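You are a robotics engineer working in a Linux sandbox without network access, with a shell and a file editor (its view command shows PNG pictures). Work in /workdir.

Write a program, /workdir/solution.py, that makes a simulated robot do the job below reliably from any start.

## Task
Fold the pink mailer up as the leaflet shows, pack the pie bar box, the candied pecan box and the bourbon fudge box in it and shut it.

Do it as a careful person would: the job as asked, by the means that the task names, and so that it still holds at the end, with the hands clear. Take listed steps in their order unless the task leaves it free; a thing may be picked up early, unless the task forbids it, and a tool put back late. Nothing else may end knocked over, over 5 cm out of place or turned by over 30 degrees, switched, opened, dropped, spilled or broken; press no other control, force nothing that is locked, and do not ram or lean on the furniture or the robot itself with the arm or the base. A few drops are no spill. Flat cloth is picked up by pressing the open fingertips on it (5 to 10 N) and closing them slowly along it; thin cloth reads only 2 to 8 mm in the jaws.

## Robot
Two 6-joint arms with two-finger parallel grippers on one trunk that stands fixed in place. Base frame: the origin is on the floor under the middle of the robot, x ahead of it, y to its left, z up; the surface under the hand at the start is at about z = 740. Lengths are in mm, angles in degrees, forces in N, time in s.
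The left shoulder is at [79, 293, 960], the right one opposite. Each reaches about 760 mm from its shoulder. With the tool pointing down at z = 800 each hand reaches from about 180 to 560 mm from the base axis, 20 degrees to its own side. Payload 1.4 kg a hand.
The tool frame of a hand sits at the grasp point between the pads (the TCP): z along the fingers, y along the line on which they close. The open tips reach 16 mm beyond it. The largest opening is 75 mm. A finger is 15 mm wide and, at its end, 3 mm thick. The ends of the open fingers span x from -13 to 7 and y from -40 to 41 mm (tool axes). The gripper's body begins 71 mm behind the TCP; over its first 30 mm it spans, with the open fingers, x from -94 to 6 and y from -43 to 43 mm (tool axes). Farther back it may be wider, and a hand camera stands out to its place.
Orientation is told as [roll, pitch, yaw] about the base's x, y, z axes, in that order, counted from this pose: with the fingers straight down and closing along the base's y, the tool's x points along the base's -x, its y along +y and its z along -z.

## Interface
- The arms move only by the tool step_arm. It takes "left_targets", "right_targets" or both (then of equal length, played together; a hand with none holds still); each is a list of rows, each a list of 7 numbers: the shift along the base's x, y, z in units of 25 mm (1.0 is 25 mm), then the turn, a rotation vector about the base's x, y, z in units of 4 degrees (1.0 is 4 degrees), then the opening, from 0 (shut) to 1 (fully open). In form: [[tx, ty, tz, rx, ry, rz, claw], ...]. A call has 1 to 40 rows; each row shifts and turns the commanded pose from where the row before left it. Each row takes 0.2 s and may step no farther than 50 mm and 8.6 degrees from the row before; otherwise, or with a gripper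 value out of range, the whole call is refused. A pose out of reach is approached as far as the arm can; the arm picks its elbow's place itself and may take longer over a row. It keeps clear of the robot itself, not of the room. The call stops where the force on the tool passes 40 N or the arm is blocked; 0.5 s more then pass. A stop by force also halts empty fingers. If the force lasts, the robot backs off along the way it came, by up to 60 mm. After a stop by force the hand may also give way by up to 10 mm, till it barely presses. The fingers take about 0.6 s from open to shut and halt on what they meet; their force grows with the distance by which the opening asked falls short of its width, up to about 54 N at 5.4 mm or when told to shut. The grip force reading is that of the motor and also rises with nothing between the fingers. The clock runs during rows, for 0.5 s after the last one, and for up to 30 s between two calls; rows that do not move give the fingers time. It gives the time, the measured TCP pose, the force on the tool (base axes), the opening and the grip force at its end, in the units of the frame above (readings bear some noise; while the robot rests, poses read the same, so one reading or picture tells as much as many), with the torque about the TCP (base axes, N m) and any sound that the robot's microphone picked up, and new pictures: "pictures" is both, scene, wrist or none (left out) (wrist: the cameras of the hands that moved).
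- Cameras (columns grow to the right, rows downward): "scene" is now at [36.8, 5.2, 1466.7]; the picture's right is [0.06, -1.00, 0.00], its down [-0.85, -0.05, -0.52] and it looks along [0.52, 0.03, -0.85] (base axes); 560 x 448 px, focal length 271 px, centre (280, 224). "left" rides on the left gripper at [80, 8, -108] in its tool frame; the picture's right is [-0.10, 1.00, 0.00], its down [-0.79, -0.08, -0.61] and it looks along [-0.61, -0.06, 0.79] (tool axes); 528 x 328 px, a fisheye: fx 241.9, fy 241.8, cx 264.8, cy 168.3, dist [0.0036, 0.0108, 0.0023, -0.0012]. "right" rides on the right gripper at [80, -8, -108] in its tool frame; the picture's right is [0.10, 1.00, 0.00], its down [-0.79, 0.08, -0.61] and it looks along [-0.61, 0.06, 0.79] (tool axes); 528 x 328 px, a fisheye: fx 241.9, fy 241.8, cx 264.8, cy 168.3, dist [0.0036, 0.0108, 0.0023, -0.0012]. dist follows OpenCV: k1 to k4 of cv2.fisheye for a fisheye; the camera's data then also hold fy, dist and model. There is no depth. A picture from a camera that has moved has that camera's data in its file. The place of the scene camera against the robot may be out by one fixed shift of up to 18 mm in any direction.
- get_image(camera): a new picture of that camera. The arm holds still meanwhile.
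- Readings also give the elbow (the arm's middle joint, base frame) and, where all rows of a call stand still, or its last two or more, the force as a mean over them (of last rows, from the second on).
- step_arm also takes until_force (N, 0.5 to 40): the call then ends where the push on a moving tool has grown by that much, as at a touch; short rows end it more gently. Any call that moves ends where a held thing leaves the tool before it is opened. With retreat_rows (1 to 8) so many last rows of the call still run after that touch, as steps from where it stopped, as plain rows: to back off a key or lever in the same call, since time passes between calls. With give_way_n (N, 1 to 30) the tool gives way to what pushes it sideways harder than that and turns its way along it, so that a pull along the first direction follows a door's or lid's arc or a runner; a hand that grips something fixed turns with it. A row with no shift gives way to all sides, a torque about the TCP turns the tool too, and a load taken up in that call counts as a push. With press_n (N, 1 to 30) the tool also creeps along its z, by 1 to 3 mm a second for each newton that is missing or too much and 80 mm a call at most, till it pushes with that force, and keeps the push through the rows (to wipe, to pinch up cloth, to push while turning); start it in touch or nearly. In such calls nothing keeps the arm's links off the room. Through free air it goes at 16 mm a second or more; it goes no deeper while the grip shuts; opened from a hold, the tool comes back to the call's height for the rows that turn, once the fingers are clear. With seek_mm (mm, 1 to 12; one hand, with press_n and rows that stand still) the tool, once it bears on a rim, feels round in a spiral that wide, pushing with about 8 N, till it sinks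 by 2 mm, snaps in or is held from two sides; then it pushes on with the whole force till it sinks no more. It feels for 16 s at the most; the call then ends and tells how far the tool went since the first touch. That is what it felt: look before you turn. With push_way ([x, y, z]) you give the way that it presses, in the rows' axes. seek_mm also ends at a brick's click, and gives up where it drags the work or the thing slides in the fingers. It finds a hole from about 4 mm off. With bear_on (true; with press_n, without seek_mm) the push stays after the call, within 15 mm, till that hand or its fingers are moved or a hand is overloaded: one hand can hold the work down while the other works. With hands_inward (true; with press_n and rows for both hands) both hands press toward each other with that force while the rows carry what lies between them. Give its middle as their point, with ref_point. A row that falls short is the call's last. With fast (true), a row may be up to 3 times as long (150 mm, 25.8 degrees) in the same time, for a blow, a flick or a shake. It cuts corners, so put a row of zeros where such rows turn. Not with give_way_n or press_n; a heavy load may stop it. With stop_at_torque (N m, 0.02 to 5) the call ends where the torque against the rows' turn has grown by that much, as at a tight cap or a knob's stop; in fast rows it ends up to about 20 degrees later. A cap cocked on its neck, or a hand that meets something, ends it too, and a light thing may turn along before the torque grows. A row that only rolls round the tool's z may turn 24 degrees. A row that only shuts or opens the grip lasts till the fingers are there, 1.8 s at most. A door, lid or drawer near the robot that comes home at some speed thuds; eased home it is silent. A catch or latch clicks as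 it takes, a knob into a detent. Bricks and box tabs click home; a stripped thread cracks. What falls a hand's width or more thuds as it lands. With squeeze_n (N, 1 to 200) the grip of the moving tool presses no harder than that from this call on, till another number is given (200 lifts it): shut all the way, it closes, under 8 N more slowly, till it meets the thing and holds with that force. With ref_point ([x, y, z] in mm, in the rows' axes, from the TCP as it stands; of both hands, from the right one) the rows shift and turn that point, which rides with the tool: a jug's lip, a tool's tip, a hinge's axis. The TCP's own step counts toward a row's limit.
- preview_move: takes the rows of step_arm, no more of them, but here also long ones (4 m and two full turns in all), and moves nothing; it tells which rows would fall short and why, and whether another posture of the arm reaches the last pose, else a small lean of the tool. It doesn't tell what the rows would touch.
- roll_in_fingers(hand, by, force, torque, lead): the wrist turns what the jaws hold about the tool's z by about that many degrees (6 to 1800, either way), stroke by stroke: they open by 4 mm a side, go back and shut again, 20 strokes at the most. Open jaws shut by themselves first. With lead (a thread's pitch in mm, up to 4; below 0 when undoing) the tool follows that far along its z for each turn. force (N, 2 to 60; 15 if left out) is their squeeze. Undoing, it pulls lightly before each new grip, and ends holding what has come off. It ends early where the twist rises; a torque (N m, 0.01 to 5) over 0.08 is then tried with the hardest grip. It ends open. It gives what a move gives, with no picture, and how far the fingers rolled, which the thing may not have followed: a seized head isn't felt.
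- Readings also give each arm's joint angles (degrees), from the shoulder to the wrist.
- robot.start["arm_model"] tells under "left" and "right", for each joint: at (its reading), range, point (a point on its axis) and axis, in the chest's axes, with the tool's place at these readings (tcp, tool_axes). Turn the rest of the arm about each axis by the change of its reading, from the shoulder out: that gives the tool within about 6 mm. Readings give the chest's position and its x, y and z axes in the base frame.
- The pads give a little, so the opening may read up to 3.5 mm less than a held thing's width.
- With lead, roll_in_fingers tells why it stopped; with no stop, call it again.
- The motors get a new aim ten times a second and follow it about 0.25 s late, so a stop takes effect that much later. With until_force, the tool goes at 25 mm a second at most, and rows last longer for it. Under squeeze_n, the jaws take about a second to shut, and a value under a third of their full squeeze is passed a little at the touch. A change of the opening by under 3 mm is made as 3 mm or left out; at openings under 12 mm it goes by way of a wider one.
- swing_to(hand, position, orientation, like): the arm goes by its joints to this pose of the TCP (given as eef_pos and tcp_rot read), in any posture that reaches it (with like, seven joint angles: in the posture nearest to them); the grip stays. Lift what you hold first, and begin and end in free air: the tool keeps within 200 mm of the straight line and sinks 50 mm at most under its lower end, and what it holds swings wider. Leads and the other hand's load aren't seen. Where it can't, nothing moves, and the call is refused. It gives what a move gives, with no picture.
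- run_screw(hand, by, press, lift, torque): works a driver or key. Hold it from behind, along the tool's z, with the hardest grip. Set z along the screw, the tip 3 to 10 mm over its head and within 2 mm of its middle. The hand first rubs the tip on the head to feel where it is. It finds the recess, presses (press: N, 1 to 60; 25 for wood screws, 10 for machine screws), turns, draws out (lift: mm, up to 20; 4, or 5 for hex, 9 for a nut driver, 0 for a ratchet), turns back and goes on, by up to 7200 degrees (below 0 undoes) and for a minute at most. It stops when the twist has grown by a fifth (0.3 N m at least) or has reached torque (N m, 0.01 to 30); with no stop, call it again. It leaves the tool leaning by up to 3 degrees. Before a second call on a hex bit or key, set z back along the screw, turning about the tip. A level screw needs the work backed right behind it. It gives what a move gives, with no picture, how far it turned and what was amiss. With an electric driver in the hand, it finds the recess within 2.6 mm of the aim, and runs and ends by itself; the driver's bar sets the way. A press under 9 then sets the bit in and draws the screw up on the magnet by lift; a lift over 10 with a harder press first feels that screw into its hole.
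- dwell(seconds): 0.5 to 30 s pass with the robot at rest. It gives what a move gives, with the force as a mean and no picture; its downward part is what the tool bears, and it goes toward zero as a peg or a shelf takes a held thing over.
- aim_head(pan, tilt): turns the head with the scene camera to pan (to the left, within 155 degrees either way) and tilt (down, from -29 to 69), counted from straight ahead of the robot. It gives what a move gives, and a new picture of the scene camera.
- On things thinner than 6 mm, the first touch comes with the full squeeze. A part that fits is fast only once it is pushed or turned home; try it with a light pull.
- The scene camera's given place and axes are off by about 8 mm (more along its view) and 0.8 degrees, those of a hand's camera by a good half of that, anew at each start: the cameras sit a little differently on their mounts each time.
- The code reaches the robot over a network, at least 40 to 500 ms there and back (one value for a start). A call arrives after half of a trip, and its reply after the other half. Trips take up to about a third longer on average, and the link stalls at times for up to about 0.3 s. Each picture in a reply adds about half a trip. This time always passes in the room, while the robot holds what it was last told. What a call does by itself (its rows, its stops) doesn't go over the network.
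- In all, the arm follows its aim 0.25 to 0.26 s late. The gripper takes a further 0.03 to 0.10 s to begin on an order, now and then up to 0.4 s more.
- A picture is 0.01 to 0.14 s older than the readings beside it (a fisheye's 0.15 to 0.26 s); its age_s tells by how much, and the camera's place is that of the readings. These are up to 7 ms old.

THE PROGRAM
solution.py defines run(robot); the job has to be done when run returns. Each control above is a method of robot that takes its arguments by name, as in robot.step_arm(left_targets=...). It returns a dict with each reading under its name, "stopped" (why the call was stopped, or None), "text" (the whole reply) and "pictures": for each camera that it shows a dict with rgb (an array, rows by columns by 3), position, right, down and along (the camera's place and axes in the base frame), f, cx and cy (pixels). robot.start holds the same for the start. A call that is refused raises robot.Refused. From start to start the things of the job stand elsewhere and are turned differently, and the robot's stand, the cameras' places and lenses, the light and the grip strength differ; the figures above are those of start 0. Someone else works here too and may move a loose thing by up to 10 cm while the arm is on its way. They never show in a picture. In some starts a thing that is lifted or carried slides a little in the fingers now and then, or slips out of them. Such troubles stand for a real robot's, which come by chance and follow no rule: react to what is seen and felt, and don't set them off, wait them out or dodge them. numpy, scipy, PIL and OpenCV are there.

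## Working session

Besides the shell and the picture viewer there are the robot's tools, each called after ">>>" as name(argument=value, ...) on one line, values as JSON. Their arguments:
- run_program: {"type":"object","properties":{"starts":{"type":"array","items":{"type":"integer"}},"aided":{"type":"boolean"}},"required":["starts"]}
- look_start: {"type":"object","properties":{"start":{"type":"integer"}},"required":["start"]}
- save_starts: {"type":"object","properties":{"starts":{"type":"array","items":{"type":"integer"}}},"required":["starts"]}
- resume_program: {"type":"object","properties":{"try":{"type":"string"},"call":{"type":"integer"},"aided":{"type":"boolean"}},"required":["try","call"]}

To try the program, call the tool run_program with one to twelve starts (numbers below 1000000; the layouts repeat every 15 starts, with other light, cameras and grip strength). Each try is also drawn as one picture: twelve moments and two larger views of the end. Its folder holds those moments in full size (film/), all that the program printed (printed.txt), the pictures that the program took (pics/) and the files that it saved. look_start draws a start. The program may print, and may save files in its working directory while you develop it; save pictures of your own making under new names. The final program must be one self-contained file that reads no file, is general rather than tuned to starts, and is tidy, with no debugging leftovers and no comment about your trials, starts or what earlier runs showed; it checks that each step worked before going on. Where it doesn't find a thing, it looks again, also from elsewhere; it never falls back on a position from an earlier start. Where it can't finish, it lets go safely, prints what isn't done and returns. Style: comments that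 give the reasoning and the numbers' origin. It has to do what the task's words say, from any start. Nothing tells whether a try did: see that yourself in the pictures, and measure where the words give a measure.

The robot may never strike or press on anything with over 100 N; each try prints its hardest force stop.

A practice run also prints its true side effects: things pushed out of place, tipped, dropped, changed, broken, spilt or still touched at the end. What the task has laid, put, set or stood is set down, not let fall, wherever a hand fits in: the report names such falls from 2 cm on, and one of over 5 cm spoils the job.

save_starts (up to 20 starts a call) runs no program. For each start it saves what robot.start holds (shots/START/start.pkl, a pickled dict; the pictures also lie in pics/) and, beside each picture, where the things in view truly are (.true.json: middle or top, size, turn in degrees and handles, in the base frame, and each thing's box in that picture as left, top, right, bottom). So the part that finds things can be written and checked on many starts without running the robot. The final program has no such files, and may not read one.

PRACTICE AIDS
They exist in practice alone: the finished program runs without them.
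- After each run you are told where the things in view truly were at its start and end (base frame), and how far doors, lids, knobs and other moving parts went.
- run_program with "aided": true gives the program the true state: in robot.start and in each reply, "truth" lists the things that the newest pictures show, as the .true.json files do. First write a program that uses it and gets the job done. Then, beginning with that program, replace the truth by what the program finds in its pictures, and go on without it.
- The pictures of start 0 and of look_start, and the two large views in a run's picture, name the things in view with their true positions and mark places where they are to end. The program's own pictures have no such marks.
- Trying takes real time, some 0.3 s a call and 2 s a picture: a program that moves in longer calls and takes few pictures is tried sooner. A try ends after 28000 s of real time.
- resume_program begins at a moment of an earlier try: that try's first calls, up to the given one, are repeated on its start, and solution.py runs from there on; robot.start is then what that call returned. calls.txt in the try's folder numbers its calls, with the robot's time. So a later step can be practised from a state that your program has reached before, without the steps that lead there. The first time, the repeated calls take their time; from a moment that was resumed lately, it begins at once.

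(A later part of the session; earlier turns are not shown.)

```bash
cd /workdir && cp -r src src_084 && wc -l src/*.py && cat src/p5.py
```

```text
  116 src/dbg.py
  221 src/p1.py
  352 src/p2.py
  151 src/p3.py
  395 src/p4.py
  434 src/p5.py
   73 src/p6.py
 1742 total

# -------------------------------------------------------------------------------------- folding
# The creases are far stiffer than the card is heavy, so one hand holds the mailer down while the other folds.
# A crease springs back to about 0.55 * (farthest angle - 8 degrees), so each is bent well past its goal.


class Arc:
    """The swing of a flap about a hinge point, from direction out (0 degrees) toward direction up (90)."""

    def __init__(self, hinge, out, up=UP):
        self.hinge, self.out, self.up = V(*hinge), V(*out), V(*up)

    def along(self, t):
        return self.out * cos(t) + self.up * sin(t)

    def onward(self, t):
        return self.up * cos(t) - self.out * sin(t)

    def at(self, t, r, behind=0):
        return self.hinge + r * self.along(t) - behind * self.onward(t)


def hold(bot, s, x, y, R, force, pull=0):
    """Presses a shut hand on the card at (x, y). It touches first: loaded in the air, it would swerve."""
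    z = CARD + 6 * abs(R[2, 0])         # a corner of the 12 mm wide tip touches first
    via(bot, s, bot.way((x, y, 25), R))
    via(bot, s, bot.way((x, y, z), R, F=-2 * UP), step=10, hold=1)
    x, y, _ = bot.box.from_base(bot.tip(s))
    via(bot, s, bot.way((x, y, z), R, F=(pull, 0, -force)), step=8)
    bot.grip_point = bot.tip(s)


def follow(bot, s):
    """The holding hand yields sideways, and the mailer goes with it."""
    bot.box.state[:2] += (bot.tip(s) - bot.grip_point)[:2]
    bot.grip_point = bot.tip(s)


def lifted(bot, s, *heights):
    return [bot.here(s).but(z * UP) for z in heights]


def hold_floor(bot, s, x=6, tilt=20):
    """Holds the mailer by its floor, leaning so as to clear the front wall, the lid and the other hand."""
    R = lean(s, tilt, 32)
    via(bot, s, bot.way((-45, s * 110, 150), R), bot.way((-35, s * (tilt + 15), 110), R), bot.way((-10, s * tilt, 60), R), step=35)
    hold(bot, s, x, s * tilt, R, 17)


def leave_floor(bot, s, tilt=20):
    R = lean(s, tilt, 32)
    via(bot, s, *lifted(bot, s, 3), bot.way((-10, s * tilt, 60), R), bot.way((-38, s * (tilt + 15), 120), R),
        bot.way((-45, s * 150, 160), R))


def tuck_gap(box):
    """Height of the tuck flap's edge over the table."""
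    return box.on('tuck', 308, 0, -CARD / 2)[2]


def prise_lid(bot):
    """No finger gets under the flat blank. So one is pushed against the tuck flap's edge and lifts it by
    friction until the lid's crease keeps a few degrees."""
    R = yawed(-10) @ lean(-1, 9, 10)
    hold_R = lean(1, 25, 8)
    bot.go({1: bot.way((100, -10, 50), hold_R), -1: bot.way((320, 0, 40), R, 44, -1)}, step=35, turn=8)
    hold(bot, 1, 102, -10, hold_R, 17, pull=-3)
    push = 9

    def way(p, F=(0, 0, 0)):
        return bot.way(p, R, 44, -1, F)

    via(bot, -1, way((319, 0, 15)))
    via(bot, -1, way((319, 0, 0), (0, 0, -7)), step=6, hold=1)
    via(bot, -1, way((304, 0, 0), (-5, 0, -8)), way((303, 0, 0), (-push, 0, -11)), step=5, hold=1)
    x = bot.box.from_base(bot.tip(-1, -1))[0]
    if x < 290:
        raise Failed('the fingertip did not catch the edge')
    arc = Arc((np.clip(x, 298, 308) - 181, 0, 0), (1, 0, 0))
    for step, angles in ((5, (0, 5, 10)), (8, (17, 24, 31))):
        via(bot, -1, *[way(arc.at(t, 181), -push * arc.along(t) + 1.7 * min(1, t / 8) * arc.onward(t)) for t in angles],
            step=step)
    via(bot, -1, way(arc.at(31, 186) + 5 * UP), way(arc.at(31, 210) + 5 * UP), step=12)
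    via(bot, 1, *lifted(bot, 1, 3, 50))
    bot.box['lid'] = 4
    return 'lid',


def crease_tuck(bot):
    """Gets a finger under the tuck flap and creases it: raised, it is the ramp that lets a finger under the lid."""
    arc = Arc((251, 0, 1), (1, 0, 0))
    z = np.clip(tuck_gap(bot.box) - 4, 6, 9)

    def way(t, load=1):
        R = lean(-1, np.interp(t, [30, 112], [52, 40]), 8)
        return bot.way(arc.at(t, 42, 2), R, 44, -1, load * (6 * arc.onward(t) - np.interp(t, [100, 120], [0, 2]) * arc.along(t)))

    R, hold_R = lean(-1, 52, 8), lean(1, 25, 8)
    bot.go({1: bot.way((100, -10, 50), hold_R), -1: bot.way((335, 0, 40), R, 44, -1)}, step=35, turn=8)
    hold(bot, 1, 102, -10, hold_R, 10)
    via(bot, -1, bot.way((325, 0, z), R, 44, -1), bot.way((295, 0, z), R, 44, -1), step=12)
    via(bot, 1, *lifted(bot, 1, 3, 25))
    hold(bot, 1, 200, 0, lean(1, 48, 10), 16)
    via(bot, -1, *[way(t) for t in np.linspace(15, 112, 7)], step=12, hold=1)
    via(bot, -1, way(95, 0), way(75, 0), bot.way((300, 0, 45), R, 44, -1), bot.way((330, 0, 90), R, 44, -1), step=15)
    via(bot, 1, *lifted(bot, 1, 3, 50))
    bot.box['tuck'] = 57
    return 'tuck', 'lid'


def under_lid(t):
    """Tool axes for the right finger under the lid while that stands at t degrees."""
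    return (yawed(np.interp(t, [90, 130], [-18, 0]))
            @ lean(-1, np.interp(t, [5, 30, 80, 150], [52, 72, 62, 22]), np.interp(t, [90, 150], [0, 12])))


def crease_front(bot):
    """Holds the front wall down and lifts all the rest by the lid, so that the wall rests raised afterwards."""
    arc, hold_R = Arc((-64, -15, 1), (1, 0, 0)), lean(1, 25, 8)
    bot.go({1: bot.way((-86, -10, 40), hold_R), -1: bot.way((320, -15, 60), under_lid(0))}, step=35, turn=8)
    hold(bot, 1, -86, -10, hold_R, 15)
    via(bot, -1, *[bot.way((x, -15, z), under_lid(0)) for x, z in ((290, 20), (275, 8), (245, 8))])
    via(bot, -1, *[bot.way(arc.at(t, r), under_lid(t), F=arc.onward(t)) for t, r in
                   ((2, 303), (5, 294), (10, 290), (20, 288), (30, 280), (40, 265), (50, 250), (58, 240))], step=12, hold=1)
    via(bot, -1, *[bot.way(arc.at(t, r), under_lid(t)) for t, r in ((45, 262), (30, 285), (15, 300), (8, 320))],
        bot.way((310, -15, 50), under_lid(0)), bot.way((330, -15, 100), under_lid(0)), step=30)
    via(bot, 1, *lifted(bot, 1, 3, 50))
    bot.box = bot.box.but(front=16, lid=8)
    return 'front', 'back', 'lid'


def raise_walls(bot):
    """Folds the front wall over onto the floor and, while the left finger stays on it as the holder, the back
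    wall likewise. Bent to 160 degrees they spring back to about upright."""
    front, back = Arc((-64, 25, 1), (-1, 0, 0)), Arc((64, 0, 1), (1, 0, 0))

    def left(t, load=1.):
        R = lean(1, np.interp(t, [30, 118, 150], [52, 38, 42]), 10)
        F = 5 * front.onward(t) - np.interp(t, [100, 120, 150], [0, 2, 1]) * front.along(t)
        return bot.way(front.at(t, 47, np.interp(t, [110, 140], [2, 4])), R, np.interp(t, [112, 140], [44, 0]), 1, load * F)

    def right(t, load=1.):
        r = np.interp(t, [58, 82, 112], [165, 88, 50])      # the finger slides from the lid down to the wall
        F = 300 / r * back.onward(t) - np.interp(t, [105, 125, 150], [0, 1.5, 1]) * back.along(t)
        return bot.way(back.at(t, r, 4), under_lid(t), F=load * F)

    R, hold_R = lean(1, 52, 10), lean(-1, 42, 12)
    bot.go({1: bot.way((-150, 25, 50), R, 44, 1), -1: [bot.way((170, -15, 140), hold_R), bot.way((60, -15, 70), hold_R)]}, step=35)
    hold(bot, -1, 10, -5, hold_R, 16)
    via(bot, 1, bot.way((-142, 25, 8), R, 44, 1), bot.way((-116, 25, 8), R, 44, 1), step=12)
    via(bot, 1, *[left(t) for t in (20, 35, 50, 66, 81, 97, 112, 126, 140, 152)], step=10, hold=1)
    via(bot, 1, left(162, 3.6), step=6, hold=2)
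    via(bot, 1, left(155, 2.6), step=6)
    follow(bot, -1)
    via(bot, -1, *lifted(bot, -1, 3), bot.way((60, 0, 70), hold_R),
        *[bot.way((x, 0, z), under_lid(0)) for x, z in ((290, 110), (320, 60))], hold=2)
    bot.resync(-1)
    via(bot, -1, *[bot.way((x, 0, z), under_lid(0)) for x, z in ((290, 20), (275, 8), (245, 8))])
    via(bot, -1, *[right(t) for t in (4, 12, 24, 36, 47, 58, 64, 70, 76, 82)], step=14, hold=1)
    via(bot, -1, *[right(t) for t in (92, 102, 112, 120, 132, 142, 152)], step=12, hold=1)
    R = lean(1, 42, 10)
    via(bot, 1, *[left(t, 0).but(w=0) for t in (145, 125, 105, 85)], bot.way((-120, 5, 60), R), bot.way((-220, 5, 100), R), step=15)
    via(bot, -1, right(163, 3), step=6, hold=25)
    via(bot, -1, *[right(t, 0) for t in (145, 125, 110, 95, 79)], right(79, 0).but(bot.box.axes @ V(70, 0, 10)), step=15)
    bot.box = bot.box.but(front=92, back=90, lid=0, tuck=48)
    for side in HAND.values():
        bot.box[side + ' front ear'], bot.box[side + ' back ear'] = -33, -22       # the floor bent them back
    return 'front', 'back', 'lid', 'tuck'


def fold_ear(bot, s, end):
    """Sweeps the ear on side s of the front (end = -1) or back wall (1) to about 155 degrees.

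    If its wall tips inward the ear digs into the side flap. So the finger pushes low, and the holding hand
    leans on the front wall, which is the softer one, and keeps it at 80 degrees."""
    wall = 'front' if end < 0 else 'back'
    name = f'{HAND[s]} {wall} ear'
    w, start = 82 if end < 0 else min(90, bot.box[wall] + 6), min(bot.box[name], 0)
    arc = Arc((end * (64 + 13 * cos(w)), s * 100, 3 + 13 * sin(w)), (0, s, 0), (-end * sin(w), 0, cos(w)))

    def R(t):
        return yawed(s * (15 if end < 0 else np.interp(t, [0, 70, 150], [12, 22, 40]))) @ lean(s, 54)

    def way(t, load=2):
        p = arc.at(t, 44, np.interp(t, [0, 60, 120], [9, 5, 7])) + np.interp(t, [100, 150], [0, 5]) * UP
        return bot.way(p, R(t), F=load * arc.onward(t))

    hold_floor(bot, -s, -26 if end < 0 else 6)
    entry = [(-115, 190, 140), (-115, 178, 40)] if end < 0 else [(20, 215, 120), (30, 192, 30), (98, 180, 18)]
    via(bot, s, *[bot.way((x, s * y, z), R(0)) for x, y, z in entry], bot.way(arc.at(start, 44) + (end * 32, 0, 0), R(0)))
    via(bot, s, *[way(t) for t in (start, 20, 40, 60, 80, 100, 120, 140, 158 + 5 * end)], step=12, hold=3)
    via(bot, s, *[way(t, 0) for t in (140, 120, 100, 80)], bot.way((end * 20, s * 150, 30), R(80)),
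        bot.way((0, s * 200, 110), R(0)), step=18)
    leave_floor(bot, -s)
    bot.box = bot.box.but(**{name: 85, wall: 80})
    return name, wall


def crease_side(bot, s):
    """Rolls the mailer by its front wall onto side s, so that the table bends the side flap up at its root."""
    box = bot.box
    grip, hinge = front_grip(box, s * 55, -s * 90, 0), box.to_base((0, s * 103, 0))

    def way(a):
        Q = box.axes @ rv(-s * a, 0, 0) @ box.axes.T
        return Way(hinge + Q @ (grip.p - hinge) + min(a, 30) / 2 * UP, Q @ grip.R)

    seize(bot, s, grip, 200)
    via(bot, s, *[way(a) for a in (15, 30, 45, 60)], step=15, turn=5, hold=2)
    via(bot, s, *[way(a) for a in (45, 30, 15, 0)], step=15, turn=5, hold=1)
    let_go(bot, s)
    box[HAND[s] + ' outer'] = 20
    return HAND[s] + ' outer',


def hold_front(bot, s):
    """Holds the mailer down by its front wall and keeps that upright, so that its end stops the side wall at
    90 degrees. The side wall would pass a leaning wall and lever the ears inward. The hand leans far out, or its
    wrist would push the tuck flap, and with it the back wall, away."""
    def way(angle, down=0):
        return front_grip(bot.box.but(front=angle), s * 50, -s * 90, -s * 48, 44).but(F=-down * UP)

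    seize(bot, s, way(bot.box['front']), 200)
    via(bot, s, way(91, 3), way(91, 13), step=6, turn=3, hold=1)


def leave_front(bot, s):
    via(bot, s, *lifted(bot, s, 2))
    let_go(bot, s)


def right_back_wall(bot, s):
    """Draws the back ear down to the floor, which brings its wall upright. Folding the ears has left the wall
    leaning, and the ear then stands so high that the inner wall cannot roll over it."""
    R, ear = square(s, 0, 46), HAND[s] + ' back ear'
    start = bot.way(bot.box.on(ear, 108, s * 134, 0), R, 34)
    swing = bot.box.but(back=92).on(ear, 108, s * 134, 0) - bot.box.on(ear, 108, s * 134, 0)
    clear = start.but(-90 * start.R[:, 2])
    via(bot, s, clear, start, step=20)
    via(bot, s, start.but(w=0), hold=4, squeeze_n=10)
    via(bot, s, start.but(bot.box.axes @ swing, w=0, F=5 * bot.box.axes @ unit(swing)), step=5, hold=8)
    here = bot.here(s).but(w=34)
    via(bot, s, here, here, clear, squeeze_n=200)


def roll_side(bot, s):
    """Stands the side wall up and rolls its inner wall over the ears until both tabs click into the floor.

    The lower finger keeps the outer wall upright while the upper one folds the inner wall over; then both
    pinch the double wall lightly and slide down it."""
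    arc, side = Arc((-6, s * 103, 1), (0, s, 0)), HAND[s]

    def R(tilt):
        return square(s, tilt, np.interp(tilt, [16, 31], [35, 32]))

    def outside(tilt, w, z, push, lift=0):
        return bot.way((-4, s * 105, z), R(tilt), w, s, (0, -s * push, lift))

    def astride(w, z, down=0):
        return bot.way((-4, s * 99, z), R(0), w, F=-down * UP)

    def set_side(outer, top, inner):
        angles = {'outer': outer, 'top': top, 'inner': inner, 'front ear': 90, 'back ear': 90}
        bot.box = bot.box.but(front=89, back=87, **{f'{side} {name}': a for name, a in angles.items()})

    hold_front(bot, -s)
    if bot.box['back'] < 86:
        right_back_wall(bot, s)
    clicks = bot.clicks
    via(bot, s, bot.way((-15, s * 275, 120), R(30)), bot.way((-6, s * 262, 15), R(55)), bot.way((-6, s * 215, 15), R(55)))
    via(bot, s, *[bot.way(arc.at(t, r, 2), R(tilt), w, -s, 1.5 * arc.onward(t)) for t, r, tilt, w in
                  ((12, 100, 55, 0), (30, 100, 55, 0), (50, 96, 57, 15), (70, 90, 60, 34), (88, 87, 62, 36))], step=12, hold=1)
    set_side(55, 38, 72)        # as the wall would spring back
    # Of the two creases, 7 mm apart, the first must fold all the way before the second yields; afterwards nothing
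    # can bend it farther. So the upper fingertip bears only 17 mm beyond them at first.
    via(bot, s, outside(62, 36, 52, 6, -3), step=6, hold=1)
    via(bot, s, outside(56, 41, 42, 6, -7), outside(50, 40, 32, 6, -9), outside(47, 39, 29, 6, -10), step=5, turn=3, hold=3)
    via(bot, s, outside(40, 45, 29, 6, -6), outside(31, 50, 29, 6, -3), step=6, turn=3, hold=1)
    via(bot, s, outside(24, 50, 26, 5, -2), outside(16, 46, 19, 5, -2), outside(8, 42, 13, 5, -4), step=6, turn=3)
    for squeeze in (13, 17, 13, 21):
        if bot.width(s) > 10.5:
            # The tabs scrape over the floor for the last 20 degrees. Friction locks the wall against any push but
            # one at its very foot.
            via(bot, s, outside(2, 36, 9, 4, -4), step=6, turn=3, hold=1)
            via(bot, s, outside(0, 24, 9, 3), outside(0, 12, 11, 2, 1), astride(0, 13), step=4, hold=3, squeeze_n=200)
        via(bot, s, astride(17, 15), astride(17, 33), step=8)
        via(bot, s, astride(0, 33), hold=3, squeeze_n=200)
        if bot.width(s) < 10.5:
            via(bot, s, astride(0, 28, 9), astride(0, 20, 13), step=4, hold=2, squeeze_n=squeeze)
        if bot.clicks - clicks >= 2:
            break
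    if bot.clicks > clicks:
        bot.latched.add(s)
        set_side(90, 83, 97)
    here = bot.here(s).but(w=36)
    via(bot, s, here, here, bot.way((-45, s * 99, 100), R(0), 36), bot.way((-50, s * 190, 150), R(15)), step=15, squeeze_n=200)
    leave_front(bot, -s)
    return side + ' outer',


def open_lid(bot):
    """Bends the lid back so that it rests about 25 degrees beyond upright and leaves room for the hands."""
    R = lean(1, 12, 42)
    hold_front(bot, -1)
    via(bot, 1, bot.way((-50, 150, 130), R), bot.way((-10, 45, 105), R))
    via(bot, 1, *[bot.way((x, 42, z), R) for x, z in ((50, 105), (100, 122), (145, 108))], step=15, hold=8)
    via(bot, 1, bot.way((90, 42, 125), R), bot.way((-15, 45, 125), R), bot.way((-50, 150, 140), R))
    leave_front(bot, -1)
    bot.box['lid'] = -24
    return 'lid', 'tuck'


def fold_wing(bot, s):
    """Folds a lid wing flat onto the lid between the jaws; it springs back to a little over 90 degrees.

    The lid's crease is softer than the wing's, and the lid gives way until its tuck flap leans on the holding hand.
    To ease that, the finger is rolled at first so that it bears low on the wing."""
    name, box = HAND[s] + ' wing', bot.box.but(lid=7)
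    behind = -28 + min(0, bot.box['lid'] - 7)

    def way(y, ahead, w, push=(0, 0), yaw=0):
        R = yawed(s * yaw) @ rv(0, 12 + 1.5 * yaw, 0) @ lean(s, 66, 0, 90)
        return bot.way(box.on('lid', 189 - yaw / 2, s * y, ahead), R, w, 1 if R[0, 1] < 0 else -1, (-push[0], -s * push[1], 0))

    clear = bot.way((20, s * 200, 150), lean(s, 45, 15, 45))
    hold_floor(bot, -s, -5, 8)
    via(bot, s, clear, way(185, -25, 0, yaw=20), way(165, behind, 0, yaw=20), way(132, behind, 0, yaw=20))
    via(bot, s, way(132, -8, 0, (2, 0), 20), way(130, 7, 6, (3, 1), 18), way(124, 22, 24, (3, 1.5), 12),
        way(113, 32, 50, (1.5, 2), 5), way(100, 34, 64, (0, 2)), way(82, 33, 64, (0, 2)), step=12, hold=1)
    via(bot, s, way(80, 35, 38, (0, 2)), way(70, 27, 30, (0, 2)), way(66, 15, 18, (0, 1)), way(65, 2, 0), step=12, hold=16)
    via(bot, s, way(66, 20, 30), way(80, 33, 60), way(105, 33, 64), way(160, 33, 64), clear, step=14)
    leave_floor(bot, -s, 8)
    bot.box[name] = 95
    return name, 'lid'


# ------------------------------------------------------------------------- packing and shutting
# The goods lie side by side, lengthwise from front to back. The jaws cannot come near the side walls, so the
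# first two are laid near the middle and spread apart; the third goes between them. The wings come down at
# Y = 86 to 92, which leaves a gap of about 62 mm.


def middle_gap(bot):
    """Middle and width of the free strip between two packed goods."""
    low, high = sorted((good_corners(pose)[:, 1] for pose in bot.packed.values()), key=np.mean)
    return (low.max() + high.min()) / 2, high.min() - low.max()


def pack(bot, name):
    locate_goods(bot, [other for other in GOODS if other not in bot.packed])
    if name not in bot.goods:
        raise Failed(f'the {name} box is not to be seen')
    held = pick(bot, name, (30, 24, 34))        # with these leans the hand fits between front wall and lid
    if held is None:
        return park(bot, name)
    s, fwd = held
    bot.brought.add(name)
    if len(bot.packed) == 2:
        y = middle_gap(bot)[0]
    else:
        y = 32 * (-np.sign(sum(pose[1] for pose in bot.packed.values())) or s)

    def way(x, y, z, w=0):
        return grip_way(s, V(*bot.box.to_base((x, y, 0))[:2], bot.box.pose[2]), fwd, TABLE + CARD + z).but(w=w)

    # The good stays low as long as it can, lest it slip, and passes ahead of the wing.
    path = [way(20, s * 195, 35), way(-8, s * 165, 78), way(-15, y, 78), way(3, y, 72)]
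    try:
        convey(bot, s, *path, way(3, y, 30), step=20)
        if not lower(bot, s, way(3, y, 0)):
            raise Failed('the good came down on something')
    except Failed:
        if holds_good(bot, s):
            convey(bot, s, bot.here(s).but((path[-1].p[2] - bot.tip(s)[2]) * UP), path[1], step=20)
            lay_aside(bot, name, s, fwd)
        raise
    bot.packed[name] = V(3, y, 0)
    here = bot.here(s).but(w=53)
    via(bot, s, here, here, here, here.but(25 * UP), way(-5, y, 80, 53), way(-45, y, 115, 53), way(-45, s * 200, 140, 53),
        step=15, squeeze_n=200)


def spread(bot):
    """Opens the jaws between the first two goods and so pushes them toward the sides."""
    y, R = middle_gap(bot)[0], lean(1, 0, 20)

    def way(y, z, w=0):
        return bot.way((0, y, z), R, w)

    via(bot, 1, bot.way((-55, 200, 150), R), bot.way((-55, y, 125), R), way(y, 85), way(y, 35))
    via(bot, 1, way(y, 9), way(y / 2, 9, 16), way(0, 9, 32), way(0, 9, 46), step=8, hold=2)
    via(bot, 1, way(0, 9, 38), way(0, 85, 38), bot.way((-55, 0, 125), R), bot.way((-55, 200, 150), R))
    bot.packed = {name: V(3, 52 * np.sign(pose[1] - y), 0) for name, pose in bot.packed.items()}


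def shut(bot):
    """Shuts the lid with the left jaws astride the tuck flap's crease while the right hand backs the mailer.

    The front finger curls the tuck flap to 115 degrees, where it meets the wings and clears the front wall; the
    other finger bears on the lid. Then the jaws turn with the lid until the flap is behind the front wall. They
    stay narrow: if the flap's edge came to bear on the finger's face, the lid would jam."""
    def straddle(lid, tuck, r=44, push=2, onward=0):
        box, tilt = bot.box.but(lid=lid, tuck=tuck), np.interp(lid, [-27, 20, 45, 70], [34, 26, 22, 36])
        p, (Rs, _) = box.on('tuck', 251 + r, 20, -2.5), box.but((0, 0, 0)).frames()
        shutting, curling = (Rs[NAMES.index(name), :, 2] for name in ('lid', 'tuck'))
        w = (box.on('lid', 200, 20, -4) - p) @ shutting / (V(cos(tilt), 0, sin(tilt)) @ shutting)
        return bot.way(p, square(1, tilt, 25), np.clip(w, 40, 75), 1, push * curling + onward * shutting)

    def press(lid, tilt, w, force):
        return bot.way(bot.box.but(lid=lid).on('lid', 205, 20, -2.5), square(1, tilt, 25), w, -1, -force * UP)

    R = lean(-1, 58, 15)
    via(bot, -1, bot.way((220, 20, 150), R), bot.way((135, 20, 48), R), bot.way((80, 20, 38), R))
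    via(bot, -1, bot.way((64, 20, 38), R), step=6, hold=1)
    lid, tuck = bot.box['lid'], bot.box['tuck']
    first = straddle(lid, tuck, push=0)
    wide = first.but(w=min(75, first.w + 16))
    via(bot, 1, *[wide.but(bot.box.axes @ V(x, 0, z)) for x, z in ((-125, 35), (-5, 35), (5, 0))])
    curl = [straddle(a, max(t, tuck)) for a, t in ((-10, 50), (0, 60), (12, 75), (20, 88)) if a > lid]
    via(bot, 1, straddle(lid, tuck), *curl, straddle(max(lid, 28), 104), step=10, hold=1)
    via(bot, 1, straddle(40, 114, 41, 2.5, 1), straddle(50, 116, 39, 2.5, 2), step=8, hold=2, pictures='both')
    seen = bot.box.but(lid=45, tuck=116)
    scan_creases(list(bot.views().values()), seen, ['lid'])
    followed = seen['lid'] > 37         # a wing that lands on its side wall stops the lid at about 30 degrees
    if followed:
        via(bot, 1, straddle(60, 116, 37, 2.5, 3), straddle(69, 116, 36, 2.5, 3), step=8, turn=3, hold=1)
        via(bot, 1, press(72, 22, 46, 3), press(76, 6, 58, 4), step=6, turn=3, hold=1)
        via(bot, 1, press(83, -5, 60, 5), press(90, -10, 60, 10), step=5, turn=3, hold=30)
    else:
        via(bot, 1, straddle(28, 104), straddle(12, 80), straddle(0, 65).but(w=75), step=12)
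    top = max(TABLE + 235 - bot.tip(1)[2], 30)
    bot.go({1: lifted(bot, 1, 4, top), -1: [bot.way((x, 20, z), R) for x, z in ((90, 40), (160, 110))]}, step=12)
    bot.box = bot.box.but(lid=90, tuck=90) if followed else bot.box.but(lid=12, tuck=62)
    return 'lid', 'tuck'
```

```bash
cd /workdir && cat src/p6.py && cat mk
```

```text
# ------------------------------------------------------------------------------------- the job


def next_step(bot):
    """The first thing that the measured state still lacks: (function, its arguments, pose that it needs)."""
    box = bot.box
    flat_sides = [s for s, side in HAND.items() if box[side + ' outer'] < 35]       # a raised one hides its ears
    if len(flat_sides) == 2 and min(box['front'], box['back']) < 45:
        if box['tuck'] < 30:
            return (prise_lid if tuck_gap(box) < 8 else crease_tuck), (), ACROSS
        return (crease_front if box['front'] < 9 else raise_walls), (), ACROSS
    for s in flat_sides:
        for end, wall in ((-1, 'front'), (1, 'back')):
            if box[f'{HAND[s]} {wall} ear'] < 55:
                return fold_ear, (s, end), AHEAD
    for s in (-1, 1):
        outer = box[HAND[s] + ' outer']
        if outer < (75 if s in bot.latched else 85):        # unlatched, a side wall springs back to about 55 degrees
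            return (crease_side if outer < 10 else roll_side), (s,), AHEAD
    if len(bot.packed) < len(GOODS):
        for s, side in HAND.items():
            if box[side + ' wing'] < 80 and not bot.packed:
                return fold_wing, (s,), NEAR + (0, 0, s * 4)
        if box['lid'] > -13:
            return open_lid, (), NEAR
        if len(bot.packed) == 2 and middle_gap(bot)[1] < 52:
            return spread, (), NEAR
        return pack, (next(name for name in GOODS if name not in bot.packed),), NEAR
    if box['lid'] < 84:
        return shut, (), SHUT
    return None


def work(bot):
    while (step := next_step(bot)) is not None:
        action, arguments, pose = step
        box = bot.box
        # Lying across, the blank just fits between the robot's plate and the leaflet.
        tolerance = V(13 if pose is ACROSS else 20, 20, 6)
        if (abs(V(*(box.pose - pose)[:2], wrap(box.pose[2] - pose[2]))) > tolerance).any():
            key, most = ('move for', action.__name__, *arguments), 8
            action, arguments = (drag if box['front'] < 45 else carry), (pose,)
        else:
            key, most = (action.__name__, *arguments), 4
        bot.tries[key] = bot.tries.get(key, 0) + 1
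        if bot.tries[key] > most:
            raise Failed(f'{key} did not work')
        bot.station = pose[2]
        try:
            changed = action(bot, *arguments) or ()
        except Failed:
            withdraw(bot)
            changed = NAMES[1:]
        survey(bot, *(NAMES[1:] if bot.tries[key] > 1 and action not in (drag, carry) else changed))


def run(robot):
    bot = Bot(robot)
    try:
        for attempts_left in (2, 1, 0):
            try:
                calibrate(bot)
                break
            except Failed:
                if not attempts_left:
                    raise
        clear_table(bot)
        survey(bot)
        work(bot)
    except Failed as reason:
        withdraw(bot)
        print('Not finished:', reason)
#!/bin/bash
# mk [CONFIG LINE] ; builds solution.py with the harness.  mk final -> without
cd /workdir
if [ "$1" = final ]; then cat src/p[1-6].py > solution.py; exit; fi
cat src/p[1-6].py src/dbg.py > solution.py; echo "$1" >> solution.py
if [ -n "$2" ]; then python3 - $2 $3 >> solution.py <<'P'
import sys,pickle,base64,glob
L=pickle.load(open(glob.glob('runs/'+sys.argv[1].replace('/','_start'))[0]+'/log.pkl','rb'))
print('RESUME =',base64.b64encode([r for r in L if r['n']==int(sys.argv[2])][0]['snap']))
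P
fi
python3 -m py_compile solution.py
```

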